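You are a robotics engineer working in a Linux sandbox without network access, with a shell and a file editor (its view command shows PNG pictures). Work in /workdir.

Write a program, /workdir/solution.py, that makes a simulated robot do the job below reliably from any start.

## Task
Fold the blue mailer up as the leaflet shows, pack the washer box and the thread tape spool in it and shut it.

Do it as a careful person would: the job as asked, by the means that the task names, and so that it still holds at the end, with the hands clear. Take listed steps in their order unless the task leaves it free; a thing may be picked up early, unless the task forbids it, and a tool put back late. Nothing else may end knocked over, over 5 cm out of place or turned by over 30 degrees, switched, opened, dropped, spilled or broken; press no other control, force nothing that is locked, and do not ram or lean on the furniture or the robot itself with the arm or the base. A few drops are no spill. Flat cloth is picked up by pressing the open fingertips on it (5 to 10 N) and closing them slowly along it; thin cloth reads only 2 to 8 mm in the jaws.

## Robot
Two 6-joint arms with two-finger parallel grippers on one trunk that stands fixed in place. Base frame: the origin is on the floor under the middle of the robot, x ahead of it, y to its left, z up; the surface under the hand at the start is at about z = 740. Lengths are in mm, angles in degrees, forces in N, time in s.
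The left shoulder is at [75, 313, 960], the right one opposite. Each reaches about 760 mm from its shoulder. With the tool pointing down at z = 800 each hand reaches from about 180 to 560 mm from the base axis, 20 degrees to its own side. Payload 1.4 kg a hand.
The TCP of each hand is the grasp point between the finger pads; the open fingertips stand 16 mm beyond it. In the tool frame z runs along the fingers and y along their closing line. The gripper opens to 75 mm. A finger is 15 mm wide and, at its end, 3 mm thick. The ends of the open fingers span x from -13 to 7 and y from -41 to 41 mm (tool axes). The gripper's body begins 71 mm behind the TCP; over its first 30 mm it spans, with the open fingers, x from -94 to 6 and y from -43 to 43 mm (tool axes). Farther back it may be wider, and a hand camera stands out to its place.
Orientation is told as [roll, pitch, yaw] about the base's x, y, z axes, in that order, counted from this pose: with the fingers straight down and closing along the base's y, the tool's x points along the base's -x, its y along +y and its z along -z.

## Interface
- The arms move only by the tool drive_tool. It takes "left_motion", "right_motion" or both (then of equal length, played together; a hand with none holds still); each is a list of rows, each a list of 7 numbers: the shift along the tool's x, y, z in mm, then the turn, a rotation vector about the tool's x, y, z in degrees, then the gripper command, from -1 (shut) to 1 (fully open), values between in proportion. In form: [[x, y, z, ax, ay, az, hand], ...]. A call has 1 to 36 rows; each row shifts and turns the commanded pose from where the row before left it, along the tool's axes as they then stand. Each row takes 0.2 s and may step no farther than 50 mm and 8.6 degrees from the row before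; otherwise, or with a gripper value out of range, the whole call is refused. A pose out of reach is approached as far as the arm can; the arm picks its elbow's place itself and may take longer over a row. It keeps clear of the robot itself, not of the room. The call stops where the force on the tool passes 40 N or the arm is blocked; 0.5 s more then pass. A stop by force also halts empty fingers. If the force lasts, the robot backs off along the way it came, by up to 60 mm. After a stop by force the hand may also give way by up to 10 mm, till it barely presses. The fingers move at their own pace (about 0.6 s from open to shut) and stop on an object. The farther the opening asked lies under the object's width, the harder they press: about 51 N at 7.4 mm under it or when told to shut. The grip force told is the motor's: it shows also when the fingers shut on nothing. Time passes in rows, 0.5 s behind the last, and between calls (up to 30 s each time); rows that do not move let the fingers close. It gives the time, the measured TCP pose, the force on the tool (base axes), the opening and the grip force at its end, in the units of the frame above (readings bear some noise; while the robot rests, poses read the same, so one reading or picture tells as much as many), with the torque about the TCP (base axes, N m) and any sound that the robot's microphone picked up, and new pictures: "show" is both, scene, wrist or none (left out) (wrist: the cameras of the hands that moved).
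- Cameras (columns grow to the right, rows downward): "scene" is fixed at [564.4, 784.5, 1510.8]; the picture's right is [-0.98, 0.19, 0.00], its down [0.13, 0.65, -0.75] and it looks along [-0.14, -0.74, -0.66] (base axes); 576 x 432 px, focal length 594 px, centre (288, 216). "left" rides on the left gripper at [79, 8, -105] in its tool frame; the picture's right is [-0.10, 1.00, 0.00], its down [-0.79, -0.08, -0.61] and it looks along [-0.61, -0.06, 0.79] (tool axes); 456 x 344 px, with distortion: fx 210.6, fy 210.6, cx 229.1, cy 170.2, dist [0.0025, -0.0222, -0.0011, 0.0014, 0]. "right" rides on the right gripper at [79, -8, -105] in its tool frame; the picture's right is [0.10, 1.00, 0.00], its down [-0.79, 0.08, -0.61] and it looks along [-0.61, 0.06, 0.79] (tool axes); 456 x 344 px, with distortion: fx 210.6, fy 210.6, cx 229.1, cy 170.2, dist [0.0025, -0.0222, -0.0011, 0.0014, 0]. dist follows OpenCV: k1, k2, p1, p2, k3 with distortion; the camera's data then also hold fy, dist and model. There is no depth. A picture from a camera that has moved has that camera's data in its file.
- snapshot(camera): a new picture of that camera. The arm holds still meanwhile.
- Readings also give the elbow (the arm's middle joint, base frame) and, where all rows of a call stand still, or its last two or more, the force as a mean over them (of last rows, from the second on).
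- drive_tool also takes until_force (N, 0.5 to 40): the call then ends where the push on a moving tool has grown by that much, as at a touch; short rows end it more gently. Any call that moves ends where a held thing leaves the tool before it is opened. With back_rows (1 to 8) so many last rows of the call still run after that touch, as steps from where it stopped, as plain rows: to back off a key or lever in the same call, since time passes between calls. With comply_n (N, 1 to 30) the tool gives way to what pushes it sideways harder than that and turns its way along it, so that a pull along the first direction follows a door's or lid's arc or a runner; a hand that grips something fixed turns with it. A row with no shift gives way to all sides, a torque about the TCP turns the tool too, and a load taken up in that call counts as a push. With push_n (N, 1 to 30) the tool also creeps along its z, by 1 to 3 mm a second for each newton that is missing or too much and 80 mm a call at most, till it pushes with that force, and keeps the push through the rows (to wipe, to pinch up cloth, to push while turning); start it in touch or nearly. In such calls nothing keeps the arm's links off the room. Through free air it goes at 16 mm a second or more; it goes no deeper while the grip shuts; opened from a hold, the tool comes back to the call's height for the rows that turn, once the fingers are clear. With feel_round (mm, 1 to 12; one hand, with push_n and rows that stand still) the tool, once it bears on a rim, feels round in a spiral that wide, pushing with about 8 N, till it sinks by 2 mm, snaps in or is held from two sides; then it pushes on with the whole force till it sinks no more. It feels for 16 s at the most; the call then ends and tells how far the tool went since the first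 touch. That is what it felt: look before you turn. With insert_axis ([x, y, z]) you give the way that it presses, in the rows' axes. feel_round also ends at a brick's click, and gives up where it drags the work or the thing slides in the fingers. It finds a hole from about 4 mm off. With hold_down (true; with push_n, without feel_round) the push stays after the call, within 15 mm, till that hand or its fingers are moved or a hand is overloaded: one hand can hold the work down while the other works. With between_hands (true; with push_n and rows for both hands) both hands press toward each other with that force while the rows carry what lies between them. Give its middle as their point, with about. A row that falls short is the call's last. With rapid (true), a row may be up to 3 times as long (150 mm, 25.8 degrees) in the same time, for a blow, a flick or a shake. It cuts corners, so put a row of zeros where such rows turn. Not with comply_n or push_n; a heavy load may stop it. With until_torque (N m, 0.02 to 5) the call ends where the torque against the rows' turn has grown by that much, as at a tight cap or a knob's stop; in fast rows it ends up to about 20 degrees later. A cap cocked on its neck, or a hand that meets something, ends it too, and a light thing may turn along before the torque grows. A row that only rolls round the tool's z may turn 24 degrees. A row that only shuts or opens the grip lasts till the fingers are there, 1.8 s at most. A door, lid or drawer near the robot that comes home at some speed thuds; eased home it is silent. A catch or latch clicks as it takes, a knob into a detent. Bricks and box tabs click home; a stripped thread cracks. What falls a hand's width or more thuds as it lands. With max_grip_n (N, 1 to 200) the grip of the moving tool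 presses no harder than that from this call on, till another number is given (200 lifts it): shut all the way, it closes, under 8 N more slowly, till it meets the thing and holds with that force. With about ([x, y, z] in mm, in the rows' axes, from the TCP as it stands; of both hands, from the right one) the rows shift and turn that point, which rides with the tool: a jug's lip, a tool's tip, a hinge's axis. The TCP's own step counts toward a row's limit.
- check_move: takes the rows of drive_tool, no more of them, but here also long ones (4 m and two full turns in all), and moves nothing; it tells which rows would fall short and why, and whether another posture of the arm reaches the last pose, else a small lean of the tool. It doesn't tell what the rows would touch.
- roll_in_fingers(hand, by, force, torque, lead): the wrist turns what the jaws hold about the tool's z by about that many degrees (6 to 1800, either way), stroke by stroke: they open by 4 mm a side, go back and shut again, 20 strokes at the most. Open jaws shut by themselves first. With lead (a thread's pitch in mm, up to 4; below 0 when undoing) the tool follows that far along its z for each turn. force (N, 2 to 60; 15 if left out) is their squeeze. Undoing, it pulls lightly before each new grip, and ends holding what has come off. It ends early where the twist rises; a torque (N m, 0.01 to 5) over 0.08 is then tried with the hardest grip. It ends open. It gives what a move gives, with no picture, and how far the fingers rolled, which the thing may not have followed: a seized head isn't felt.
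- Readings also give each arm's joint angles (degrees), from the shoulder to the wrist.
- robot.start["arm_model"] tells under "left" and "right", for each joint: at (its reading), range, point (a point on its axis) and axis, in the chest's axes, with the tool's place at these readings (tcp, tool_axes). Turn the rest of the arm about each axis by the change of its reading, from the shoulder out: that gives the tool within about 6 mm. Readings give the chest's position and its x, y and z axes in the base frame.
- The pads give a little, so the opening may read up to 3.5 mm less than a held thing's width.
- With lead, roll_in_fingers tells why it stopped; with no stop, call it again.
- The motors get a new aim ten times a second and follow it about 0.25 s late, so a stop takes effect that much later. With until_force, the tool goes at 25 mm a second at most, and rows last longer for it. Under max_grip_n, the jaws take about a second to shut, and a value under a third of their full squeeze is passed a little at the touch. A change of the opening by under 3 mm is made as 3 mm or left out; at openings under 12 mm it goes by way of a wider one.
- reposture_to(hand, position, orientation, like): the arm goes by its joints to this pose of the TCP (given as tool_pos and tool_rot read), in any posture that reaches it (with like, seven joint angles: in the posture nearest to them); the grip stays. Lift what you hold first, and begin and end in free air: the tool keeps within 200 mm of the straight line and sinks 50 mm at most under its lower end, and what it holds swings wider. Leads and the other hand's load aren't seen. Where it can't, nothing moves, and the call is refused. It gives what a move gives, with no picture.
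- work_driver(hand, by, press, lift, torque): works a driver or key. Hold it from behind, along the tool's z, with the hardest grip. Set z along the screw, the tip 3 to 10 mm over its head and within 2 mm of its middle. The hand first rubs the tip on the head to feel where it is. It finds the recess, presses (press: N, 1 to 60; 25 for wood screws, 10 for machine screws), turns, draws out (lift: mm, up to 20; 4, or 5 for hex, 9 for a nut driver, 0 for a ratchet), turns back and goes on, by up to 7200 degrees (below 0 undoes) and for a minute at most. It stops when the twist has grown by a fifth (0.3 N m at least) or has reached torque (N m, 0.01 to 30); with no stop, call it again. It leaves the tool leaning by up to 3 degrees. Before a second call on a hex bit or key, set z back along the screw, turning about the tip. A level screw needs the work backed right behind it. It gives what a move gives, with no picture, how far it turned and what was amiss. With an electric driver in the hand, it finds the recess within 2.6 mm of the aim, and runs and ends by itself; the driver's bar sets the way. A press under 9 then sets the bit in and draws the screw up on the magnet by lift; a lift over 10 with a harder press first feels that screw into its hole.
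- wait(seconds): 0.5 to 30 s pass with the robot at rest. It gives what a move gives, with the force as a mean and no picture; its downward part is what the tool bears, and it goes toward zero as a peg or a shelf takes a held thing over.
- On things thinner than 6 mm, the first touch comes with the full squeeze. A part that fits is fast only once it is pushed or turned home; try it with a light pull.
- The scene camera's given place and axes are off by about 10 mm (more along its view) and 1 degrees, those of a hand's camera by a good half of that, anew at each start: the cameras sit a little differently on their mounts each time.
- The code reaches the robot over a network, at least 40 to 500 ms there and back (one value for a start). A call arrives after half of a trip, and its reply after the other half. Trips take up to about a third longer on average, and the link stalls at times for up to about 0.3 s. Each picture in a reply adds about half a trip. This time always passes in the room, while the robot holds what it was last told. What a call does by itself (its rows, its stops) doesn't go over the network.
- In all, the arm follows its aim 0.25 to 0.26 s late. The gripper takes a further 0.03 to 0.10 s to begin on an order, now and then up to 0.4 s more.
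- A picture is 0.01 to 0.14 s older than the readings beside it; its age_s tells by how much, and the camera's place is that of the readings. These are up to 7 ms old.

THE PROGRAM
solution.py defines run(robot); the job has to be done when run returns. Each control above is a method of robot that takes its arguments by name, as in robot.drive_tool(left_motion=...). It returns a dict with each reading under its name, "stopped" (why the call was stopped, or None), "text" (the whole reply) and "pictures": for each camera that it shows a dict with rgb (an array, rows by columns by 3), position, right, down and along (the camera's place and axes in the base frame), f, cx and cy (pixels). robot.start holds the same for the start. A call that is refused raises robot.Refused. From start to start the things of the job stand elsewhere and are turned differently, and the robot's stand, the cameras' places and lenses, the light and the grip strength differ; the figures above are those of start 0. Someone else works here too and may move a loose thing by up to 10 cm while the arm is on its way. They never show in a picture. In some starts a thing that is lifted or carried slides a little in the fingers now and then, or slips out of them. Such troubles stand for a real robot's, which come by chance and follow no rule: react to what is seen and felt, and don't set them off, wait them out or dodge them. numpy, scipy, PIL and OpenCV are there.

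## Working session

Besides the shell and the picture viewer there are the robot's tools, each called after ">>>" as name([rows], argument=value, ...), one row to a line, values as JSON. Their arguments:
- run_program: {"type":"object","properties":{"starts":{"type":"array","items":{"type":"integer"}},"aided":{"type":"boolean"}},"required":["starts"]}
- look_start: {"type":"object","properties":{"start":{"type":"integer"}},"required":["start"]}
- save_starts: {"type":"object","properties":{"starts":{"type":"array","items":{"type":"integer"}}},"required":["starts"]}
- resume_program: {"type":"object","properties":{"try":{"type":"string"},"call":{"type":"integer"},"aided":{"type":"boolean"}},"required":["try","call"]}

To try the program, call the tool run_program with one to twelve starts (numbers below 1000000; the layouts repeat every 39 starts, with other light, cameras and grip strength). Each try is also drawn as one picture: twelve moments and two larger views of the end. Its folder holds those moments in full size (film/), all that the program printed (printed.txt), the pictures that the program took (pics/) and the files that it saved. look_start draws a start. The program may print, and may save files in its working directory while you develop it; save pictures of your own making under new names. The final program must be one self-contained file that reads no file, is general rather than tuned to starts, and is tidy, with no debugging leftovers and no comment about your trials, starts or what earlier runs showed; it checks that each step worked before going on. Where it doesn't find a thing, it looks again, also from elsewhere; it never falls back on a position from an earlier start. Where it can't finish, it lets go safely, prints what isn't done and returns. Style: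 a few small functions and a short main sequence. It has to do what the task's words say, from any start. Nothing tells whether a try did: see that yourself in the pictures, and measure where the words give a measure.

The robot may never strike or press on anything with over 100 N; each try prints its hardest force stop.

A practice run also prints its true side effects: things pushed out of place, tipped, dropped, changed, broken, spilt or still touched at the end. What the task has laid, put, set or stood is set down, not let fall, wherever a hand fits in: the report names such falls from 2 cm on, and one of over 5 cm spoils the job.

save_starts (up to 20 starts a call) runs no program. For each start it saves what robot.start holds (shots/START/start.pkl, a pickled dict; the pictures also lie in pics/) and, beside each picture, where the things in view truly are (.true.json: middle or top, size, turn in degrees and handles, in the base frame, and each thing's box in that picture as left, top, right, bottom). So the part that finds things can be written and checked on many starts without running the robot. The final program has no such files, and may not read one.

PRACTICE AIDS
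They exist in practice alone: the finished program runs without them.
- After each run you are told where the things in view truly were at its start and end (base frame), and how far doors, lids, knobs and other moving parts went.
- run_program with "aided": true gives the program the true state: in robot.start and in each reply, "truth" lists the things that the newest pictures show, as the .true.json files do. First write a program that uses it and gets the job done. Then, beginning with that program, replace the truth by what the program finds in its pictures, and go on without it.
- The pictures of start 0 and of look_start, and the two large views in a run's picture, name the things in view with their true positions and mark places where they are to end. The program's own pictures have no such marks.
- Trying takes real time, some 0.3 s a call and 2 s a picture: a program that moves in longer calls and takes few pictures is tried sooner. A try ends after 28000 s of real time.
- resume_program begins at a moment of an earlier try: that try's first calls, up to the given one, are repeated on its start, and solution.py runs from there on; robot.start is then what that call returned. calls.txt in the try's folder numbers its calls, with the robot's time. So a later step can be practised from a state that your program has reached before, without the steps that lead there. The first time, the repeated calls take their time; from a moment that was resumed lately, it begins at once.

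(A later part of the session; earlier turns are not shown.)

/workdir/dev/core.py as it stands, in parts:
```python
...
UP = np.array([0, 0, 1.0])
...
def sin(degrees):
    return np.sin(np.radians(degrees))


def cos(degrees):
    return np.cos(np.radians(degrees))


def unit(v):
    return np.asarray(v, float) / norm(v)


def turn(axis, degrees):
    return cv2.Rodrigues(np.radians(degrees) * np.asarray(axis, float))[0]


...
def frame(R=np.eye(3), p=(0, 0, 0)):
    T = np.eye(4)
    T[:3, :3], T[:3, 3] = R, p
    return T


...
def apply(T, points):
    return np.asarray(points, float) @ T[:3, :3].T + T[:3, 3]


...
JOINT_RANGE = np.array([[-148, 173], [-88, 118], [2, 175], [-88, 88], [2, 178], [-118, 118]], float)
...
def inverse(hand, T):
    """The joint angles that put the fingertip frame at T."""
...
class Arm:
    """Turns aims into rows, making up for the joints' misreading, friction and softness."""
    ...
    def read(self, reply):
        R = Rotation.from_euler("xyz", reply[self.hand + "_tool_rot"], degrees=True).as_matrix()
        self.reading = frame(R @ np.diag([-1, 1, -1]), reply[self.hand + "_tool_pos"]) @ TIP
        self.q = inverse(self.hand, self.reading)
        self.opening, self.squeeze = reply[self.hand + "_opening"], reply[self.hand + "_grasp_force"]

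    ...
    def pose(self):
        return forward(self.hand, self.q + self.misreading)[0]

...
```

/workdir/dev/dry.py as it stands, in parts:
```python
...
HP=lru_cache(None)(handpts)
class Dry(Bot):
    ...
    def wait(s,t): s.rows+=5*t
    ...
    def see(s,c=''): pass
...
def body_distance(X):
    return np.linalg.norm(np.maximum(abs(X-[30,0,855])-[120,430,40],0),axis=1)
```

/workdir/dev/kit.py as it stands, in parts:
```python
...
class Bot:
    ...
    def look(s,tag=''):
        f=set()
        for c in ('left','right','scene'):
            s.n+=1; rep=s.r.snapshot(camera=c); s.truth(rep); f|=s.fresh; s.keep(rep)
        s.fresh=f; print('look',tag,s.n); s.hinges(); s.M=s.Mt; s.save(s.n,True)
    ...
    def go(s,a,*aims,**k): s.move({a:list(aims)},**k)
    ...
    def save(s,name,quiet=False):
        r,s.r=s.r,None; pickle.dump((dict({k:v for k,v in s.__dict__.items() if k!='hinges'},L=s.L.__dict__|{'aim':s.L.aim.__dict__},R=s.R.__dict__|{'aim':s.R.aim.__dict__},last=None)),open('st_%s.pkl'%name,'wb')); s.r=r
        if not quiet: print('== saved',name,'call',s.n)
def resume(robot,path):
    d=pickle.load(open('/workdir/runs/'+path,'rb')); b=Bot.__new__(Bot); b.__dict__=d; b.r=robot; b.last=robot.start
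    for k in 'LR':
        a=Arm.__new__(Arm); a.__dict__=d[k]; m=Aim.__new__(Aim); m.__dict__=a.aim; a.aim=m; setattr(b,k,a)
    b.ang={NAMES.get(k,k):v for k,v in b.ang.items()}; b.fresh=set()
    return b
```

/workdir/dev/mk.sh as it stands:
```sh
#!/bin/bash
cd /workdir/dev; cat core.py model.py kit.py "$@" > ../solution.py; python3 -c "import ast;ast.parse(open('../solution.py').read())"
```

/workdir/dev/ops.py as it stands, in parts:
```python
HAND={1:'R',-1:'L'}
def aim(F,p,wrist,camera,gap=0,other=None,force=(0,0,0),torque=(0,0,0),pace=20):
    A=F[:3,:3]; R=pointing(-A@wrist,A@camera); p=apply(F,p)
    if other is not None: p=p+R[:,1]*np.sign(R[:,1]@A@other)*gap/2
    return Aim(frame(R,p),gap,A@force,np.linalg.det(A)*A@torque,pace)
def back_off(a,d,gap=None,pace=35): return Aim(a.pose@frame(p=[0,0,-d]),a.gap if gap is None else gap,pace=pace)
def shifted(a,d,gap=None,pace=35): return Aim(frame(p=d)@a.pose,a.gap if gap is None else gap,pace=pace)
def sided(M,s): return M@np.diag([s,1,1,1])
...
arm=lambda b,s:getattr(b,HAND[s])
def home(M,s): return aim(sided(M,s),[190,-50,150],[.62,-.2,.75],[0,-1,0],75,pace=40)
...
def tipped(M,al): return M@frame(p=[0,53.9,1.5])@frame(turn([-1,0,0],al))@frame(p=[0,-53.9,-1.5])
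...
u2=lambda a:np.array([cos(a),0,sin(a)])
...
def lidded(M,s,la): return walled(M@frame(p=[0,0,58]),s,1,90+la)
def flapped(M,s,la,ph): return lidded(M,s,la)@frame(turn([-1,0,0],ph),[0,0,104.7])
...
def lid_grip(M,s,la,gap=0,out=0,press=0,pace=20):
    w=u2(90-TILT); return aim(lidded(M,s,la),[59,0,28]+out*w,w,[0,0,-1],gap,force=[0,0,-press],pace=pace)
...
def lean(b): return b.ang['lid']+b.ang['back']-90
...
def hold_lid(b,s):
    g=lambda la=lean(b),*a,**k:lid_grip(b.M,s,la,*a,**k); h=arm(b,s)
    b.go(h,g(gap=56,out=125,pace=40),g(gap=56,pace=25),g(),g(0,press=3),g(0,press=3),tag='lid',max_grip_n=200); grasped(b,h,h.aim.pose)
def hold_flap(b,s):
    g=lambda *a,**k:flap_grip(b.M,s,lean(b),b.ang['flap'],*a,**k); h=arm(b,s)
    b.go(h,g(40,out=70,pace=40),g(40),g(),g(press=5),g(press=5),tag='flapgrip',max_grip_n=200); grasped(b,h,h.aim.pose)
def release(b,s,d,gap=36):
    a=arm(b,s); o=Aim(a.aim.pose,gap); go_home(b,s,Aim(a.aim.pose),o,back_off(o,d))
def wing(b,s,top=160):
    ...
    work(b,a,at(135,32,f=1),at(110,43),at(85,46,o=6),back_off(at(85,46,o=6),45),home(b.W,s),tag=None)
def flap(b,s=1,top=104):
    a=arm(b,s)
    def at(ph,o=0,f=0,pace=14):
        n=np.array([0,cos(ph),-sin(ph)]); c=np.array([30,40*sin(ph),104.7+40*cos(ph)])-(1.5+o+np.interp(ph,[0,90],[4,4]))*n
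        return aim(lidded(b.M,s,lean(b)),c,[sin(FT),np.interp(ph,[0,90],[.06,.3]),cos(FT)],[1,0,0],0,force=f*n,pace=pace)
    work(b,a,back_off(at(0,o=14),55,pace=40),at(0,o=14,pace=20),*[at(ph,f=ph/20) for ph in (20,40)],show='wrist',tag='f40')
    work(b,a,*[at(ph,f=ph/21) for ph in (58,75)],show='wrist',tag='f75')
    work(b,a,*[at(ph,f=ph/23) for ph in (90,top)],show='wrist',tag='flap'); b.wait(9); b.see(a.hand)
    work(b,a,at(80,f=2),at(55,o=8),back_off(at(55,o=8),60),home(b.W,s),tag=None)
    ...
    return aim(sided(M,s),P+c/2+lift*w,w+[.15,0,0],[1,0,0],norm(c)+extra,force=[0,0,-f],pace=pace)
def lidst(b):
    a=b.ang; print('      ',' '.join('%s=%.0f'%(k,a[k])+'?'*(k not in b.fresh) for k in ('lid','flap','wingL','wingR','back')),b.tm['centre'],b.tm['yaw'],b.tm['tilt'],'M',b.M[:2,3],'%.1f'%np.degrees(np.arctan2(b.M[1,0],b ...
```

```bash
cd /workdir; ls runs/042_start0; ls runs/042_start0/pics | tail -40; cat runs/042_start0/printed.txt | cut -c1-220; cat dev/vm.py dev/dry.py dev/t11.py
```

```text
calls.txt
film
film.png
pics
printed.txt
solution.py
st_148.pkl
st_149.pkl
st_150.pkl
st_151.pkl
st_152.pkl
st_154.pkl
st_156.pkl
st_157.pkl
st_158.pkl
st_161.pkl
st_162.pkl
st_165.pkl
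st_166.pkl
st_167.pkl
st_168.pkl
st_169.pkl
st_170.pkl
st_172.pkl
st_173.pkl
st_176.pkl
st_flap.pkl
st_wings.pkl
v149_left.pkl
v149_right.pkl
v150_left.pkl
v150_right.pkl
v151_left.pkl
v151_right.pkl
v152_left.pkl
v152_right.pkl
v155_right.pkl
v156_left.pkl
v156_right.pkl
v157_left.pkl
v157_right.pkl
v158_left.pkl
v158_right.pkl
v160_right.pkl
v163_left.pkl
v164_right.pkl
v165_scene.pkl
v167_left.pkl
v167_right.pkl
v168_left.pkl
v168_right.pkl
v169_left.pkl
v169_right.pkl
v170_left.pkl
v170_right.pkl
v174_left.pkl
v175_right.pkl
v176_scene.pkl
208_right.json
208_right.png
209_left.json
209_left.png
209_right.json
209_right.png
210_left.json
210_left.png
210_right.json
210_right.png
213_right.json
213_right.png
216_left.json
216_left.png
217_right.json
217_right.png
218_scene.json
218_scene.png
220_left.json
220_left.png
220_right.json
220_right.png
221_left.json
221_left.png
221_right.json
221_right.png
222_left.json
222_left.png
222_right.json
222_right.png
223_left.json
223_left.png
223_right.json
223_right.png
228_left.json
228_left.png
229_right.json
229_right.png
230_scene.json
230_scene.png
#148 lid l p [-59.8  51.9  87.4] e [-0.8 -2.  -0.1] r [-0.  0.  0.] F [-0.2 -0.3 -2.8] o 2.2 g 51.3
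#149 w40 r p [109.8  35.6 103.2] e [ 2.8 -0.7 -4.7] r [-1. -0. -1.] F [-2.2 -1.3 -0.8] o 0.0 g 40.0
       lid=-0 flap=-0 wingL=1 wingR=28 back=90 [388.0, -3.0, 742.0] -92.0 0 M [391.8   2.8] -89.6 346.7
#150 w78 r p [ 93.8  41.2 105.8] e [-1.  -2.1 -1.8] r [-0. -0.  0.] F [-1.5 -1.3  1.1] o 46.2 g 0.0
       lid=0 flap=-0 wingL=2 wingR=85 back=90 [386.0, -4.0, 742.0] -91.0 1 M [391.8   3.1] -89.8 348.0
#151 w135 r p [53.6 39.6 98.4] e [-0.5 -3.2 -0.1] r [-1.  1.  0.] F [-1.4 -0.1 -1. ] o 29.5 g 0.4
       lid=-0 flap=-0 wingL=1 wingR=140 back=90 [387.0, -4.0, 742.0] -91.0 0 M [390.5   1.1] -89.9 349.6
#152 wing r p [51.  47.3 95.6] e [ 2.3 -1.9  0.1] r [-0.  0. -0.] F [-0.9 -0.2 -1.3] o 11.8 g 0.7
       lid=0 flap=-0 wingL=1 wingR=166 back=90 [387.0, -4.0, 742.0] -91.0 1 M [390.5   1.3] -89.8 350.6
       lid=0 flap=-0 wingL=1 wingR=94 back=90 [387.0, -4.0, 742.0] -91.0 0 M [390.6   2. ] -89.7 361.6
#156 f40 r p [ 31.9  42.7 203.9] e [1.9 9.5 5.4] r [ 3.  0. -1.] F [-0.1 -3.2 -2. ] o 0.0 g 39.2
       lid=1 flap=16 wingL=1 wingR=94 back=90 [385.0, -3.0, 741.0] -92.0 0 M [390.6   2. ] -89.7 366.7
#157 f75 r p [ 32.3  24.2 191.3] e [ 2.3  8.2 11.6] r [ 2.  0. -0.] F [-3.2  0.5 -6.6] o 0.0 g 39.4
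       lid=1 flap=43 wingL=1 wingR=94 back=90 [385.0, -3.0, 742.0] -92.0 0 M [390.9   3.4] -89.9 367.8
#158 flap r p [ 30.3  31.3 176.9] e [ 0.3 18.5 17.4] r [ 5.  1. -2.] F [ 0.1 -1.5 -5. ] o 0.0 g 39.8
       lid=1 flap=56 wingL=1 wingR=94 back=90 [385.0, -3.0, 742.0] -92.0 0 M [390.3   3. ] -90.1 368.8
       lid=0 flap=57 wingL=1 wingR=94 back=90 [385.0, -3.0, 742.0] -92.0 0 M [388.6   1.6] -90.5 368.8
look flap 165
       lid=-0 flap=32 wingL=1 wingR=94 back=90 [384.0, -4.0, 741.0] -92.0 0 M [388.4   2.2] -90.3 389.0
== saved flap call 165
#166 flapgrip r p [ 44.8  41.8 178.9] e [ 0.8 -0.7 -4. ] r [-0. -0. -0.] F [ 1.3 -1.5 -3.3] o 2.0 g 51.0
#167 w40 l p [-111.3   40.6  109. ] e [-4.3  5.3  1.5] r [1. 0. 1.] F [ 2.9 -1.6 -1.4] o 0.0 g 39.9
       lid=-0 flap=32 wingL=31 wingR=94 back=90 [381.0, -2.0, 741.0] -91.0 0 M [382.6  -5.6] -92.1 399.9
#168 w78 l p [-93.   37.8 105. ] e [ 1.8 -5.3 -2.5] r [-1. -0. -0.] F [ 1.4 -1.3  0.3] o 46.0 g 0.0
       lid=-1 flap=33 wingL=92 wingR=94 back=90 [377.0, -1.0, 742.0] -91.0 0 M [383.8  -4.4] -92.2 401.1
#169 w135 l p [-55.8  42.5  99.2] e [-1.7 -0.9  0.5] r [-0. -0.  0.] F [ 2.1 -0.4 -1.2] o 29.2 g 0.3
       lid=-1 flap=34 wingL=136 wingR=94 back=90 [376.0, -2.0, 743.0] -91.0 1 M [380.4  -0.7] -91.3 402.7
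#170 wing l p [-53.3  49.9  95.3] e [-4.5  0.7 -0.3] r [-0.  0.  1.] F [ 2.   0.  -1.4] o 13.2 g 1.1
       lid=-0 flap=34 wingL=163 wingR=94 back=90 [377.0, -2.0, 743.0] -92.0 2 M [381.   -2.6] -91.5 403.8
look wings 176
       lid=-1 flap=32 wingL=96 wingR=94 back=90 [372.0, 10.0, 741.0] -91.0 0 M [373.4  10.3] -90.7 420.1
== saved wings call 176
import sys,pickle,cv2,numpy as np,glob,os
# usage: vm.py run cols scale 21s 21l ...
run=glob.glob('/workdir/runs/%03d_*'%int(sys.argv[1].split('_')[0])+(sys.argv[1].split('_')[1] if '_' in sys.argv[1] else ''))[0]; cols,sc=int(sys.argv[2]),float(sys.argv[3]); ims=[]
if os.path.exists('/workdir/tmp/a.png'): os.remove('/workdir/tmp/a.png')
for k in sys.argv[4:]:
    f=glob.glob(run+'/v%03d_%s*.pkl'%(int(k[:-1]),k[-1]))[0]; im=pickle.load(open(f,'rb'))['pic']['rgb'][...,::-1].copy()
    if k[-1]=='s':
        a=[int(v) for v in os.environ.get('CROP','110,60,490,347').split(',')]; im=cv2.resize(im[a[1]:a[3],a[0]:a[2]],(456,344),interpolation=cv2.INTER_CUBIC)
    im=(255*(im/255.)**float(os.environ.get('GAM',.8))).astype(np.uint8)
    im=cv2.resize(im,None,fx=sc,fy=sc,interpolation=cv2.INTER_CUBIC if sc>1 else cv2.INTER_AREA); cv2.putText(im,k,(3,14),0,0.5,(0,0,255),1); ims.append(im)
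while len(ims)%cols: ims.append(ims[0]*0)
cv2.imwrite('/workdir/tmp/a.png',np.vstack([np.hstack(ims[i:i+cols]) for i in range(0,len(ims),cols)]))
import os,sys
os.chdir('/workdir/dev')
for f in ('core.py','model.py','kit.py','ops.py'): exec(open(f).read())
from scipy.spatial import cKDTree
np.set_printoptions(precision=0,suppress=True,linewidth=200)
src=open('chk.py').read(); exec(src[src.index('def handpts'):src.index('def chk')]); exec(src[src.index('def both'):])
from functools import lru_cache
HP=lru_cache(None)(handpts)
class Dry(Bot):
    def __init__(s,M,ang,W=None,at=None):
        s.M=M; s.W=M if W is None else W; s.ang=dict(ang); s.n=0; s.skip=set(); s.rows=0
        for k,h in (('L','left'),('R','right')):
            a=Arm.__new__(Arm); a.hand=h; a.aim=home(s.W,-SIDE[h]); a.opening=2.5; setattr(s,k,a)
    def wait(s,t): s.rows+=5*t
    def look(s,tag=''): pass
    def see(s,c=''): pass
    def save(s,n): pass
    def move(s,ways,tag='',**k):
        n=max(len(w) for w in ways.values()); worst={}; fr={n_:inv(s.M@T) for n_,T in panel_frames(s.ang).items()}
        def note(key,v,i):
            if v<worst.get(key,(1e9,))[0]: worst[key]=(v,i)
        for i in range(n):
            aims={a:w[min(i,len(w)-1)] for a,w in ways.items()}; c=max(a.count(m) for a,m in aims.items()); s.rows+=c
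            for a,m in aims.items(): m.gap=a.aim.gap if m.gap is None else m.gap
            for t in np.linspace(0,1,min(c,7)+1)[1:]:
                H={}
                for a in (s.L,s.R):
                    m=aims.get(a,a.aim); q=(1-t)*inverse(a.hand,a.aim.pose)+t*inverse(a.hand,m.pose); T=forward(a.hand,q)[0]
                    H[a]={k_:apply(T,v) for k_,v in HP(round((1-t)*a.aim.gap+t*m.gap)).items()}
                    if a not in aims: continue
                    lee=np.minimum(q-JOINT_RANGE[:,0],JOINT_RANGE[:,1]-q); lee[2]=min(lee[2],(q[2]-22)/2); note('J%d'%(lee.argmin()+1),lee.min(),i+t)
                    for k_,X in H[a].items():
                        note('body',body_distance(X).min(),i+t)
                        if k_!='tip': note(k_+':table',X[:,2].min()-740,i+t)
                        for p in PANELS:
                            if p not in s.skip or k_ not in('tip','fing'): note(k_+':'+p,dist(apply(fr[p],X),PANELS[p][3]).min(),i+t)
                note('other',cKDTree(np.vstack(list(H[s.L].values()))).query(np.vstack(list(H[s.R].values())))[0].min(),i+t)
            for a,m in aims.items(): a.aim=m
        lim=lambda k:60 if k in('other','body') else 10 if k[0]=='J' else 4 if k[:3] in('tip','fin') else 12
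        print('%-7s'%(tag or '-'),''.join(a.hand[0] for a in ways),' '.join('%s=%.0f@%.1f'%(k_,v,i) for k_,(v,i) in worst.items() if v<lim(k_)))
def body_distance(X):
    return np.linalg.norm(np.maximum(abs(X-[30,0,855])-[120,430,40],0),axis=1)
exec(open('/workdir/dev/dry.py').read())
for x,y,yaw in ((400,0,-90),(410,-100,-99)):
    W=frame(turn(UP,yaw),[x,y,740]); print('== y',x,y,yaw)
    A=dict(front=89,back=89,lid=0,flap=0,**{k+S:90 for S in 'LR' for k in ('outer','top','inner','fear','bear')})
    b=Dry(W,A); b.skip={'wingL','wingR','lid'}; hold_lid(b,-1); wing(b,1); b.ang['wingR']=90; b.skip={'flap'}; flap(b); b.ang['flap']=60; release(b,-1,125); hold_flap(b,1); b.skip={'wingL','lid'}; wing(b,-1); b.ang['wingL']=90; release(b,1,70); print(b.rows/5)
    for la,ph in ((0,60),(20,60),(40,60),(52,112),(68,108)):
        a=straddle(W,1,la,ph); print(inverse('right',a.pose),end='')
    print()
```

View /workdir/start0/pics/000_scene.png

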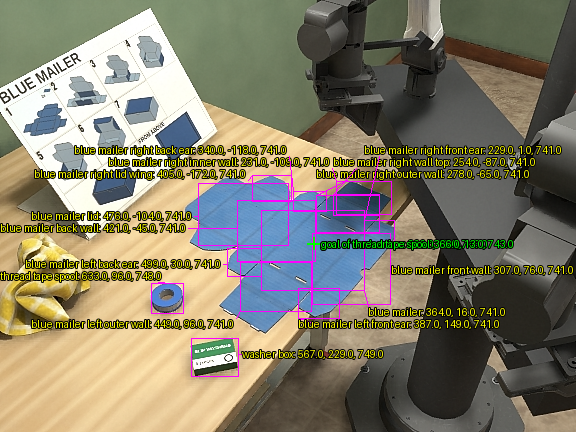

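```bash
cd /workdir/dev; python3 vm.py 42 3 1 156r 157r 158r 156l 158l 160r 174l 175r 176s; cat chk.py
```

```text
import os
os.chdir('/workdir/dev')
exec(open('core.py').read()); exec(open('model.py').read()); exec(open('ops.py').read())
np.set_printoptions(precision=0,suppress=True,linewidth=200)
def handpts(gap):
    D=[0,2,8,16,26,36,46,56,72,87]; TH=[3,3.4,4.5,5.9,7.6,11.6,15.8,20,24,24]; XM=[-4,-6,-12,-20.6,-28.8,-37,-45.6,-54,-68,-68]
    P={'tip':[],'fing':[]}
    for d in np.arange(0,88,3.):
        for x in np.linspace(np.interp(d,D,XM),6,7):
            for y in (0,np.interp(d,D,TH)*np.interp(x,[np.interp(d,D,XM),6],[.5,1])):
                for s in(-1,1): P['tip' if d<25 else 'fing'].append([x,s*(gap/2+y),-d])
    g=np.mgrid[-94:7:10,-43:44:8.6,-117:-86:10].reshape(3,-1).T; P['palm']=g
    a=np.arange(0,360,20); P['cyl']=[[-44+32*cos(t),32*sin(t),-d] for t in a for d in range(117,190,12)]
    S=np.array([[cos(t)*cos(e),sin(t)*cos(e),sin(e)] for t in a for e in(-60,-30,0,30,60)])
    P['wrist']=S*55+[-44,0,-190]; P['cam']=np.r_[S*20+[84,0,-128],np.linspace([-10,0,-150],[80,0,-135],8)]
    return {k:np.array(v,float) for k,v in P.items()}
def dist(X,poly):
    poly=np.array(poly,float); a=poly; b=np.roll(poly,-1,0); p=X[:,None,:2]
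    t=np.clip(((p-a)*(b-a)).sum(-1)/((b-a)**2).sum(-1),0,1); d=np.linalg.norm(p-a-t[...,None]*(b-a),axis=-1).min(1)
    ins=(((a[:,1]>p[...,1])!=(b[:,1]>p[...,1]))&(p[...,0]<(b[:,0]-a[:,0])*(p[...,1]-a[:,1])/(b[:,1]-a[:,1]+1e-12)+a[:,0])).sum(1)%2==1
    return np.hypot(np.where(ins,0,d),np.maximum(abs(X[:,2]-1.5)-1.5,0))
def chk(hand,a,M,ang,tag='',near=12,others=()):
    H={k:apply(a.pose,v) for k,v in handpts(a.gap or 0).items()}; fr=panel_frames(ang); out=[]
    for k,X in H.items():
        L=apply(inv(M),X); r=sorted((dist(apply(inv(fr[n]),L),PANELS[n][3]).min(),n) for n in PANELS)
        out+=['%s:%s=%.0f'%(k,n,d) for d,n in r[:3] if d<(near if k!='tip' else 5)]
        if L[:,2].min()<near and k!='tip': out.append('%s:table=%.0f'%(k,L[:,2].min()))
    X=np.vstack(list(H.values()))
    for o in others:
        Y=np.vstack([apply(o.pose,v) for v in handpts(o.gap or 0).values()]); from scipy.spatial import cKDTree; out.append('OTHER=%.0f'%cKDTree(Y).query(X)[0].min())
    print('%-10s'%tag,hand[0],inverse(hand,a.pose),'lee %.0f minx %.0f '%(leeway(hand,a.pose),X[:,0].min()),' '.join(out))
def both(**k):
    d={}
    for n,v in k.items():
        if n in PANELS: d[n]=v
        else: d[n+'R']=d[n+'L']=v
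    return d
W=frame(turn(UP,-90),[400,0,740])
```

View /workdir/tmp/a.png

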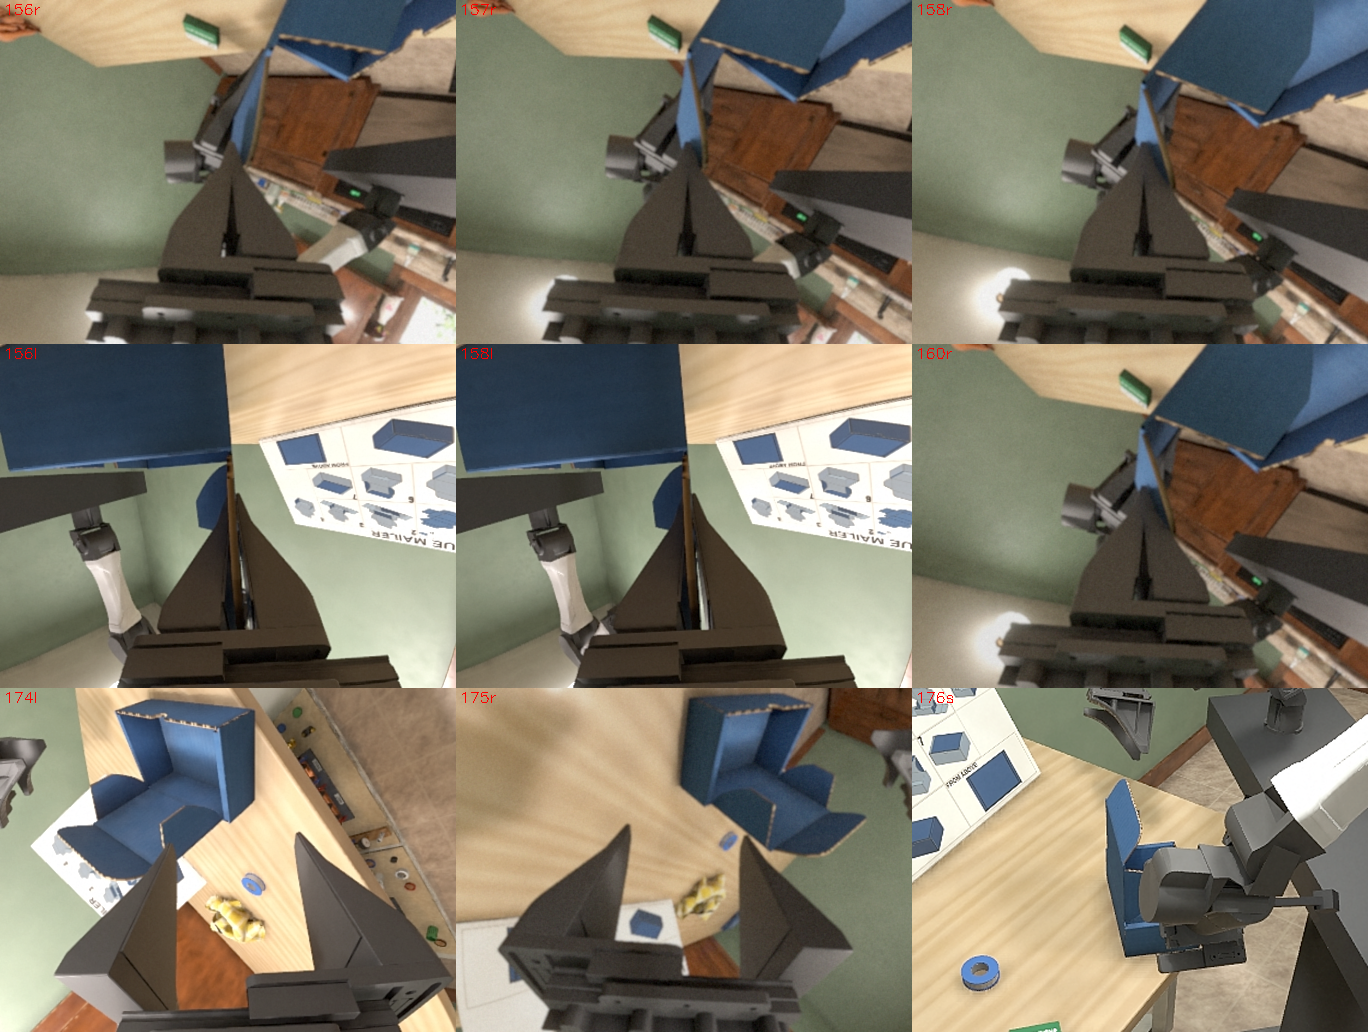

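```bash
cd /workdir/dev; cat > t13.py <<'E'
exec(open('/workdir/dev/dry.py').read())
for x,y,yaw in ((400,0,-90),(400,-100,-100)):
  W=frame(turn(UP,yaw),[x,y,740]); print('== y',x,y,yaw)
  for s in (1,-1):
    for cam in ([0,0,-1],[0,0,1]):
      for be in (10,25,45,65):
        out=[]
        for ph in (0,30,60,90,110):
            a=aim(flapped(W,s,0,ph),[44,0,24],u2(be),cam); h='right' if s>0 else 'left'
            q=inverse(h,a.pose); lee=np.minimum(q-JOINT_RANGE[:,0],JOINT_RANGE[:,1]-q); lee[2]=min(lee[2],(q[2]-22)/2)
            X=np.vstack([apply(a.pose,v) for v in HP(0).values()])
            out.append('J%d=%4.0f b%3.0f'%(lee.argmin()+1,lee.min(),body_distance(X).min()))
        print(HAND[s],cam,be,' | '.join(out))
E
python3 t13.py
```

```text
== y 400 0 -90
R [0, 0, -1] 10 J5=  14 b264 | J5=  19 b216 | J4=  22 b169 | J4=  -8 b150 | J4= -23 b155
R [0, 0, -1] 25 J5=  27 b269 | J5=  36 b214 | J3=  28 b144 | J4= -15 b105 | J4= -36 b114
R [0, 0, -1] 45 J3=  30 b276 | J3=  49 b217 | J3=  28 b121 | J4= -18 b 62 | J4= -44 b 72
R [0, 0, -1] 65 J3=  20 b283 | J3=  43 b224 | J3=  36 b113 | J4= -12 b 35 | J4= -44 b 47
R [0, 0, 1] 10 J6= -17 b250 | J6=  -2 b243 | J6=  13 b186 | J4=   7 b156 | J4=  -5 b163
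R [0, 0, 1] 25 J6=   5 b258 | J6=   9 b225 | J6=  18 b172 | J4=  -2 b130 | J4= -21 b139
R [0, 0, 1] 45 J6=   9 b262 | J6=  11 b214 | J6=  18 b152 | J4= -12 b111 | J4= -37 b121
R [0, 0, 1] 65 J6=   7 b271 | J6=   7 b216 | J6=  14 b125 | J4= -17 b 72 | J4= -47 b 82
L [0, 0, -1] 10 J5=  14 b264 | J5=  19 b216 | J4=  22 b169 | J4=  -8 b150 | J4= -23 b155
L [0, 0, -1] 25 J5=  27 b269 | J5=  36 b214 | J3=  28 b144 | J4= -15 b105 | J4= -36 b114
L [0, 0, -1] 45 J3=  30 b276 | J3=  49 b217 | J3=  28 b121 | J4= -18 b 62 | J4= -44 b 72
L [0, 0, -1] 65 J3=  20 b283 | J3=  43 b224 | J3=  36 b113 | J4= -12 b 35 | J4= -44 b 47
L [0, 0, 1] 10 J6= -17 b250 | J6=  -2 b243 | J6=  13 b186 | J4=   7 b156 | J4=  -5 b163
L [0, 0, 1] 25 J6=   5 b258 | J6=   9 b225 | J6=  18 b172 | J4=  -2 b130 | J4= -21 b139
L [0, 0, 1] 45 J6=   9 b262 | J6=  11 b214 | J6=  18 b152 | J4= -12 b111 | J4= -37 b121
L [0, 0, 1] 65 J6=   7 b271 | J6=   7 b216 | J6=  14 b125 | J4= -17 b 72 | J4= -47 b 82
== y 400 -100 -100
R [0, 0, -1] 10 J5=  10 b232 | J5=  13 b182 | J5=  16 b136 | J4= -19 b112 | J4= -38 b117
R [0, 0, -1] 25 J5=  25 b247 | J5=  31 b184 | J3=  16 b113 | J4= -28 b 73 | J4= -52 b 81
R [0, 0, -1] 45 J3=  38 b257 | J3=  43 b198 | J3=  15 b103 | J4= -34 b 37 | J4= -61 b 48
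R [0, 0, -1] 65 J4=  27 b269 | J3=  50 b211 | J3=  22 b105 | J4= -27 b 24 | J4= -60 b 35
R [0, 0, 1] 10 J6=   6 b208 | J5=  11 b203 | J5=  12 b162 | J4=  -1 b130 | J4= -19 b137
R [0, 0, 1] 25 J6=  17 b218 | J6=  19 b186 | J6=  23 b153 | J4= -11 b110 | J4= -34 b119
R [0, 0, 1] 45 J6=  16 b232 | J6=  17 b182 | J3=  20 b120 | J4= -24 b 87 | J4= -51 b 95
R [0, 0, 1] 65 J6=  11 b243 | J6=  11 b194 | J6=  16 b104 | J4= -33 b 47 | J4= -64 b 56
L [0, 0, -1] 10 J5=  16 b287 | J5=  21 b244 | J5=  25 b193 | J4=   5 b188 | J4=  -7 b186
L [0, 0, -1] 25 J3=  26 b290 | J5=  37 b238 | J4=  39 b174 | J4=  -0 b143 | J4= -19 b150
L [0, 0, -1] 45 J3=  14 b294 | J3=  39 b231 | J6=  44 b143 | J4=  -3 b 88 | J4= -27 b 98
L [0, 0, -1] 65 J3=  -4 b297 | J3=  33 b225 | J6=  48 b125 | J4=   1 b 52 | J4= -28 b 65
L [0, 0, 1] 10 J6= -25 b285 | J6=  -7 b268 | J6=  11 b212 | J4=  20 b183 | J4=   9 b191
L [0, 0, 1] 25 J6=  -1 b287 | J6=   6 b259 | J6=  16 b192 | J4=  11 b154 | J4=  -6 b163
L [0, 0, 1] 45 J6=   6 b291 | J6=   9 b246 | J6=  17 b174 | J4=   2 b125 | J4= -20 b135
L [0, 0, 1] 65 J6=   5 b297 | J6=   6 b239 | J6=  14 b151 | J4=  -2 b102 | J4= -30 b113
```

```bash
cd /workdir/dev; cat > t13.py <<'E'
exec(open('/workdir/dev/dry.py').read())
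def lee(h,a):
    q=inverse(h,a.pose); l=np.minimum(q-JOINT_RANGE[:,0],JOINT_RANGE[:,1]-q); l[2]=min(l[2],(q[2]-22)/2)
    return 'J%d=%4.0f'%(l.argmin()+1,l.min())
for x,y,yaw in ((400,0,-90),(400,-100,-100),(450,0,-90),(450,-100,-100)):
  W=frame(turn(UP,yaw),[x,y,740]); print('== y',x,y,yaw)
  for s in (1,-1):
    for cam,be in (([0,0,-1],15),([0,0,-1],30),([0,0,1],25)):
        out=[]
        for al,ph in ((0,0),(0,60),(0,108),(10,108),(20,108),(30,108)):
            M=tipped(W,al); a=aim(flapped(M,s,0,ph),[44,0,24],u2(be),cam); h='right' if s>0 else 'left'
            out.append(lee(h,a)+' '+lee('left' if s>0 else 'right',lid_grip(M,-s,0)))
        print(HAND[s],cam,be,' | '.join(out))
E
python3 t13.py
```

```text
== y 400 0 -90
R [0, 0, -1] 15 J5=  18 J5=  26 | J4=  26 J5=  26 | J4= -27 J5=  26 | J4= -13 J5=  24 | J4=   0 J5=  22 | J4=  13 J3=  13
R [0, 0, -1] 30 J5=  32 J5=  26 | J3=  27 J5=  26 | J4= -37 J5=  26 | J4= -21 J5=  24 | J4=  -5 J5=  22 | J4=  11 J3=  13
R [0, 0, 1] 25 J6=   5 J5=  26 | J6=  18 J5=  26 | J4= -19 J5=  26 | J4=  -5 J5=  24 | J4=   9 J5=  22 | J4=  22 J3=  13
L [0, 0, -1] 15 J5=  18 J5=  26 | J4=  26 J5=  26 | J4= -27 J5=  26 | J4= -13 J5=  24 | J4=   0 J5=  22 | J4=  13 J3=  13
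L [0, 0, -1] 30 J5=  32 J5=  26 | J3=  27 J5=  26 | J4= -37 J5=  26 | J4= -21 J5=  24 | J4=  -5 J5=  22 | J4=  11 J3=  13
L [0, 0, 1] 25 J6=   5 J5=  26 | J6=  18 J5=  26 | J4= -19 J5=  26 | J4=  -5 J5=  24 | J4=   9 J5=  22 | J4=  22 J3=  13
== y 400 -100 -100
R [0, 0, -1] 15 J5=  15 J5=  27 | J3=  20 J5=  27 | J4= -42 J5=  27 | J4= -25 J3=  21 | J4=  -9 J3=   4 | J4=   6 J3=  -4
R [0, 0, -1] 30 J5=  30 J5=  27 | J3=  15 J5=  27 | J4= -54 J5=  27 | J4= -35 J3=  21 | J4= -16 J3=   4 | J4=   3 J3=  -4
R [0, 0, 1] 25 J6=  17 J5=  27 | J6=  23 J5=  27 | J4= -32 J5=  27 | J4= -15 J3=  21 | J4=   1 J3=   4 | J4=  16 J3=  -4
L [0, 0, -1] 15 J5=  19 J5=  24 | J5=  31 J5=  24 | J4= -11 J5=  24 | J4=   1 J5=  23 | J4=  13 J5=  22 | J4=  25 J4=  19
L [0, 0, -1] 30 J3=  23 J5=  24 | J4=  42 J5=  24 | J4= -20 J5=  24 | J4=  -6 J5=  23 | J4=   9 J5=  22 | J4=  23 J4=  19
L [0, 0, 1] 25 J6=  -1 J5=  24 | J6=  16 J5=  24 | J4=  -4 J5=  24 | J4=   9 J5=  23 | J4=  22 J5=  22 | J6=  24 J4=  19
== y 450 0 -90
R [0, 0, -1] 15 J5=  17 J5=  26 | J5=  27 J5=  26 | J4= -17 J5=  26 | J4=  -4 J5=  23 | J4=   9 J3=  10 | J4=  22 J3=  -4
R [0, 0, -1] 30 J3=  27 J5=  26 | J3=  39 J5=  26 | J4= -27 J5=  26 | J4= -12 J5=  23 | J4=   4 J3=  10 | J4=  20 J3=  -4
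R [0, 0, 1] 25 J6=   7 J5=  26 | J6=  19 J5=  26 | J4= -10 J5=  26 | J4=   4 J5=  23 | J4=  18 J3=  10 | J6=  25 J3=  -4
L [0, 0, -1] 15 J5=  17 J5=  26 | J5=  27 J5=  26 | J4= -17 J5=  26 | J4=  -4 J5=  23 | J4=   9 J3=  10 | J4=  22 J3=  -4
L [0, 0, -1] 30 J3=  27 J5=  26 | J3=  39 J5=  26 | J4= -27 J5=  26 | J4= -12 J5=  23 | J4=   4 J3=  10 | J4=  20 J3=  -4
L [0, 0, 1] 25 J6=   7 J5=  26 | J6=  19 J5=  26 | J4= -10 J5=  26 | J4=   4 J5=  23 | J4=  18 J3=  10 | J6=  25 J3=  -4
== y 450 -100 -100
R [0, 0, -1] 15 J5=  15 J3=  20 | J5=  23 J3=  20 | J4= -29 J3=  20 | J4= -14 J3=  -4 | J4=   1 J3=  -4 | J4=  15 J3=  -4
R [0, 0, -1] 30 J5=  30 J3=  20 | J3=  27 J3=  20 | J4= -40 J3=  20 | J4= -23 J3=  -4 | J4=  -5 J3=  -4 | J4=  12 J3=  -4
R [0, 0, 1] 25 J6=  16 J3=  20 | J6=  22 J3=  20 | J4= -21 J3=  20 | J4=  -5 J3=  -4 | J4=  10 J3=  -4 | J4=  25 J3=  -4
L [0, 0, -1] 15 J5=  18 J5=  24 | J5=  28 J5=  24 | J4=  -3 J5=  24 | J4=   9 J5=  23 | J4=  21 J5=  21 | J5=  27 J4=   2
L [0, 0, -1] 30 J3=   9 J5=  24 | J6=  42 J5=  24 | J4= -12 J5=  24 | J4=   2 J5=  23 | J4=  16 J5=  21 | J4=  31 J4=   2
L [0, 0, 1] 25 J6=   3 J5=  24 | J6=  18 J5=  24 | J4=   4 J5=  24 | J4=  17 J5=  23 | J6=  27 J5=  21 | J6=  24 J4=   2
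```

```bash
cd /workdir/dev
python3 - <<'E'
s=open('ops.py').read()
a=s.index('def flap(b'); b=s.index('def lidst')
s=s[:a]+'''def flap(b,s=1,top=102):
    a=arm(b,s); r=42
    def at(ph,o=0,f=0,pace=14):
        n=np.array([0,cos(ph),-sin(ph)]); c=np.array([25,r*sin(ph),104.7+r*cos(ph)])-(5+o)*n; t=np.interp(ph,[0,90],[42,24])
        return aim(lidded(b.M,s,lean(b)),c,[sin(t),.12,cos(t)],[1,0,0],0,force=f*n,pace=pace)
    def reached():
        p=apply(inv(lidded(b.M,s,lean(b))),a.pose()[:3,3]); return np.degrees(np.arctan2(p[1],p[2]-104.7)+5/r),np.hypot(p[1],p[2]-104.7)
    work(b,a,back_off(at(0,o=16),55,pace=40),at(0,o=16,pace=20),at(10,f=.5),show='wrist',tag='f10')
    ph=10; extra=0
    for i in range(12):
        goal=min(top,ph+22); work(b,a,at(goal,f=goal/18+extra),show='wrist',tag='f%d'%goal)
        ph,rr=reached(); extra=np.clip(extra+(goal-ph)/15,-2,4); print('   reached %.0f r %.0f extra %.1f'%(ph,rr,extra))
        if ph>top-6: break
    b.wait(4); b.see(a.hand)
    work(b,a,at(80,f=2),at(55,o=8),back_off(at(55,o=8),50),home(b.W,s),tag=None)
def straddle(M,s,la,ph,d=(30,28),extra=0,f=0,pace=12,lift=0):
    I=np.eye(4); P=apply(flapped(I,1,la,ph),[0,-1.5,d[0]]); Q=apply(lidded(I,1,la),[0,-1.5,104.7-d[1]]); c=Q-P
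    if c[2]<0: c=np.array([0,norm(c),0])
    w=unit([0,-c[2],c[1]])
    return aim(sided(M,s),P+c/2+lift*w+[0,-extra/4,0],w+[np.interp(la,[0,45],[.45,.15]),0,0],[1,0,0],norm(c)+extra,force=[0,0,-f],pace=pace)
def tuck(b,s=1):
    a=arm(b,s); S=lambda *v,**k:straddle(b.M,s,*v,**k); ph=b.ang['flap']
    b.go(a,shifted(S(0,ph,extra=20,lift=25),b.M[:3,:3]@[s*60,-30,10],pace=40),S(0,ph,extra=20,lift=15,pace=25),S(12,ph,extra=20,f=.5),S(25,ph+2,extra=16,f=1.2),show='both',tag='t25')
    b.go(a,S(38,ph+5,extra=10,f=2),S(48,ph+12,extra=4,f=3),show='both',tag='t48')
    b.go(a,S(50,85,f=4),S(51,98,extra=-1,f=4),show='both',tag='t51')
    b.go(a,S(52,114,extra=-2,f=4),show='both',tag='t52')
    b.go(a,S(60,115,extra=-2,f=4),show='both',tag='t60')
    b.go(a,S(68,110,extra=-2,f=4),show='both',tag='t68')
'''+s[b:]
open('ops.py','w').write(s)
E
cat > t11.py <<'E'
exec(open('/workdir/dev/dry.py').read())
def work(b,a,*aims,**k): b.go(a,*aims,**k)
Arm.pose=lambda a:a.aim.pose
for x,y,yaw in ((400,0,-90),(400,-100,-100)):
    W=frame(turn(UP,yaw),[x,y,740]); print('== y',x,y,yaw)
    A=dict(front=89,back=89,lid=0,flap=0,wingR=94,**{k+S:90 for S in 'LR' for k in ('outer','top','inner','fear','bear')})
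    b=Dry(W,A); b.skip={'wingL','wingR','lid'}; hold_lid(b,-1); b.skip={'flap'}; flap(b); b.ang['flap']=58; b.skip={'wingL','wingR','lid'};release(b,-1,125); b.ang['wingL']=94
    b.skip={'flap','lid','wingL','wingR'}; tuck(b)
E
python3 t11.py
```

```text
== y 400 0 -90
lid     l palm:wingL=6@3.5
f10     r 
f32     r 
   reached 32 r 42 extra -0.0
f54     r 
   reached 54 r 42 extra -0.0
f76     r 
   reached 76 r 42 extra -0.0
f98     r 
   reached 98 r 42 extra -0.0
-       r 
-       l palm:wingL=6@0.5
t25     r 
t48     r palm:flap=8@2.0
t51     r palm:flap=3@1.0
t52     r 
t60     r 
t68     r 
== y 400 -100 -100
lid     l palm:wingL=6@3.5
f10     r 
f32     r 
   reached 32 r 42 extra -0.0
f54     r 
   reached 54 r 42 extra -0.0
f76     r 
   reached 76 r 42 extra -0.0
f98     r 
   reached 98 r 42 extra -0.0
-       r 
-       l palm:wingL=6@0.5
t25     r 
t48     r palm:flap=8@2.0
t51     r palm:flap=3@1.0
t52     r 
t60     r 
t68     r 
```

```bash
cd /workdir/dev; cat > e26.py <<'E'
def run(robot):
    b=resume(robot,'042_start0/st_154.pkl'); b.hinges=lambda:lidst(b)
    flap(b); release(b,-1,125); b.look('flap'); b.save('flap')
    hold_flap(b,1); wing(b,-1); release(b,1,70); b.look('wings'); b.save('wings')
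    tuck(b); b.see()
E
./mk.sh ops.py e26.py; sed -n 152,156p ../runs/042_start0/calls.txt | cut -c1-150
```

```text
152 350.6 s drive_tool
153 357.2 s wait
154 361.6 s drive_tool
155 361.7 s snapshot
156 366.7 s drive_tool
```

>>> resume_program(try="042_start0", call=154, aided=true)

```text
start 0: the program ran to its end; ended at 432 s after 33 calls; force stops 0; side effects: returns lid is still touched; returns flap is still touched; picture: runs/043_start0/film.png
truly, at the start (base frame, mm): blue mailer middle [364.0, 16.0, 741.0], turned -137.0 degrees; washer box middle [567.0, 229.0, 749.0], turned -178.0 degrees; blue mailer inside top [366.0, 13.0, 743.0], turned -137.0 degrees; thread tape spool middle [633.0, 96.0, 748.0], turned 35.0 degrees; blue mailer right outer wall middle [278.0, -65.0, 741.0], turned to -0.0 degrees (shut 90.0, open 0.0); blue mailer right wall top middle [254.0, -87.0, 741.0], turned to 0.0 degrees (shut 90.0, open 0.0); blue mailer right front ear middle [229.0, 1.0, 741.0], turned to -0.0 degrees (shut 90.0, open 0.0); blue mailer right inner wall middle [231.0, -109.0, 741.0], turned to 0.0 degrees (shut 90.0, open 0.0); blue mailer right back ear middle [340.0, -118.0, 741.0], turned to 0.0 degrees (shut 90.0, open 0.0); blue mailer front wall middle [307.0, 76.0, 741.0], turned to -0.0 degrees (shut 90.0, open 0.0); blue mailer back wall middle [421.0, -45.0, 741.0], turned to -0.0 degrees (shut 90.0, open 0.0); blue mailer right lid wing middle [405.0, -172.0, 741.0], turned to 0.0 degrees (shut 90.0, open 0.0); blue mailer lid middle [476.0, -104.0, 741.0], turned to -0.0 degrees (shut 90.0, open 0.0); blue mailer left front ear middle [387.0, 149.0, 741.0], turned to -0.0 degrees (shut 90.0, open 0.0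); blue mailer left outer wall middle [449.0, 96.0, 741.0], turned to -0.0 degrees (shut 90.0, open 0.0); blue mailer left back ear middle [499.0, 30.0, 741.0], turned to 0.0 degrees (shut 90.0, open 0.0)
truly, at the end (base frame, mm): blue mailer middle [314.0, 9.0, 742.0], turned -91.0 degrees; washer box middle [567.0, 229.0, 749.0], turned -178.0 degrees; blue mailer inside top [318.0, 9.0, 743.0], turned -91.0 degrees; thread tape spool middle [633.0, 96.0, 748.0], turned 35.0 degrees; blue mailer lid middle [350.0, 8.0, 849.0], turned to 17.4 degrees (shut 90.0, open 0.0); blue mailer tuck flap middle [309.0, 9.0, 891.0], turned to 89.6 degrees (shut 90.0, open 0.0); blue mailer right lid wing middle [328.0, -67.0, 843.0], turned to 94.3 degrees (shut 90.0, open 0.0); blue mailer back wall middle [367.0, 8.0, 771.0], turned to 91.3 degrees (shut 90.0, open 0.0); blue mailer left lid wing middle [330.0, 84.0, 843.0], turned to 95.0 degrees (shut 90.0, open 0.0); blue mailer right wall top middle [313.0, -77.0, 800.0], turned to 89.0 degrees (shut 90.0, open 0.0); blue mailer right inner wall middle [313.0, -73.0, 771.0], turned to 90.3 degrees (shut 90.0, open 0.0); blue mailer left wall top middle [315.0, 94.0, 800.0], turned to 88.5 degrees (shut 90.0, open 0.0); blue mailer right outer wall middle [313.0, -80.0, 771.0], turned to 89.5 degrees (shut 90.0, open 0.0); blue mailer front wall middle [259.0, 9.0, 770.0], turned to 89.6 degrees (shut 90.0, open 0.0); blue mailer left outer wall middle [315.0, 97.0, 771.0], turned to 89.5 degrees (shut 90.0, open 0.0)
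truly, parts that move: blue mailer right outer wall turns from 90 (shut) to 0 (open) degrees: -0 at the start, -0 to 89.5 on the way, 89.5 at the end; blue mailer right wall top turns from 90 (shut) to 0 (open) degrees: 0 at the start, 0 to 89 on the way, 89 at the end; blue mailer right front ear turns from 90 (shut) to 0 (open) degrees: -0 at the start, -0 to 89.5 on the way, 89.5 at the end; blue mailer right inner wall turns from 90 (shut) to 0 (open) degrees: 0 at the start, 0 to 90.3 on the way, 90.3 at the end; blue mailer right back ear turns from 90 (shut) to 0 (open) degrees: 0 at the start, 0 to 0 on the way, 0 at the end; blue mailer front wall turns from 90 (shut) to 0 (open) degrees: -0 at the start, -0 to 89.6 on the way, 89.6 at the end; blue mailer back wall turns from 90 (shut) to 0 (open) degrees: -0 at the start, -0 to 91.3 on the way, 91.3 at the end; blue mailer right lid wing turns from 90 (shut) to 0 (open) degrees: 0 at the start, -1.4 to 165.8 on the way, 94.3 at the end
   lid=-1 flap=69 wingL=2 wingR=94 back=90 [384.0, -4.0, 741.0] -91.0 0 M [385.1   2.2] -90.2 387.6
== saved flap call 169
#170 flapgrip r p [ 45.7  34.  169.3] e [ 1.7 -0.8 -3.1] r [-0. -0. -0.] F [-0.7  0.8 -5.4] o 2.0 g 50.3
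#171 w40 l p [-109.9   43.7  109.6] e [-2.9  7.9  1.9] r [2. 0. 1.] F [ 1.4 -2.8 -0.6] o 0.0 g 39.5
       lid=-2 flap=70 wingL=34 wingR=94 back=90 [383.0, -3.0, 741.0] -91.0 0 M [382.2  -6.2] -91.2 399.2
#172 w78 l p [-91.7  40.2 105.8] e [ 3.2 -3.5 -1.9] r [-1. -0. -0.] F [ 0.5 -1.4  1.6] o 46.0 g 0.0
       lid=-2 flap=71 wingL=95 wingR=94 back=90 [380.0, -1.0, 742.0] -91.0 1 M [383.7  -5.7] -91.4 400.5
#173 w135 l p [-55.4  45.2  99.4] e [-1.3  1.7  0.7] r [0. 0. 1.] F [ 1.1 -1.   0.2] o 29.5 g 1.1
       lid=-1 flap=71 wingL=138 wingR=94 back=90 [381.0, -1.0, 743.0] -91.0 2 M [382.3  -1.4] -90.6 402.1
#174 wing l p [-53.5  51.6  95.8] e [-4.7  2.2  0.2] r [0. 0. 1.] F [ 1.3 -0.7 -0.6] o 14.2 g 1.1
       lid=-0 flap=70 wingL=161 wingR=94 back=90 [381.0, -2.0, 743.0] -91.0 2 M [383.4  -2.4] -90.9 403.2
look wings 180
       lid=-1 flap=69 wingL=95 wingR=94 back=90 [378.0, 6.0, 741.0] -90.0 0 M [378.2   4.3] -89.5 420.2
== saved wings call 180
#181 t25 r p [  3.2   0.  147.5] e [ 3.2 -0.1 -5.2] r [-0. -0.  0.] F [ 0.1 -0.4  0.8] o 64.2 g 0.0
       lid=2 flap=69 wingL=95 wingR=94 back=90 [359.0, 7.0, 741.0] -91.0 0 M [378.   6.] -90.0 425.8
#182 t48 r p [  3.1 -26.5 105.1] e [ 3.1 -0.4 -6.8] r [-0. -1.  0.] F [ 0.1 -0.7  0. ] o 50.2 g 0.5
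       lid=2 flap=69 wingL=95 wingR=94 back=91 [324.0, 8.0, 741.0] -91.0 0 M [378.   6.] -90.0 427.4
#183 t51 r p [  4.5 -29.3  98.3] e [ 4.5 -5.1 -6.3] r [-1. -1.  0.] F [-0.  -0.1 -2.7] o 43.0 g 22.1
       lid=4 flap=74 wingL=95 wingR=94 back=91 [315.0, 9.0, 742.0] -91.0 0 M [378.   6.] -90.0 428.7
#184 t52 r p [  4.7 -26.   96.5] e [ 4.7 -5.1 -5.1] r [-1. -1.  0.] F [-0.4  0.5 -3.7] o 42.8 g 49.0
       lid=8 flap=80 wingL=95 wingR=94 back=91 [314.0, 8.0, 742.0] -91.0 0 M [378.   6.] -90.0 429.7
#185 t60 r p [  4.7 -25.3  95.1] e [4.7 0.5 4.5] r [ 1. -1.  0.] F [-1.1  1.2 -6.3] o 42.8 g 49.3
       lid=14 flap=85 wingL=95 wingR=94 back=91 [313.0, 8.0, 741.0] -90.0 0 M [378.   6.] -90.0 430.7
#186 t68 r p [  4.5 -22.2  94.3] e [ 4.5  8.5 15.1] r [ 4. -1. -1.] F [-1.6  1.7 -9.9] o 42.5 g 48.5
       lid=17 flap=90 wingL=95 wingR=94 back=91 [314.0, 9.0, 742.0] -91.0 0 M [378.   6.] -90.0 431.8
       lid=17 flap=90 wingL=95 wingR=94 back=91 [314.0, 9.0, 742.0] -91.0 0 M [378.   6.] -90.0 431.8
```

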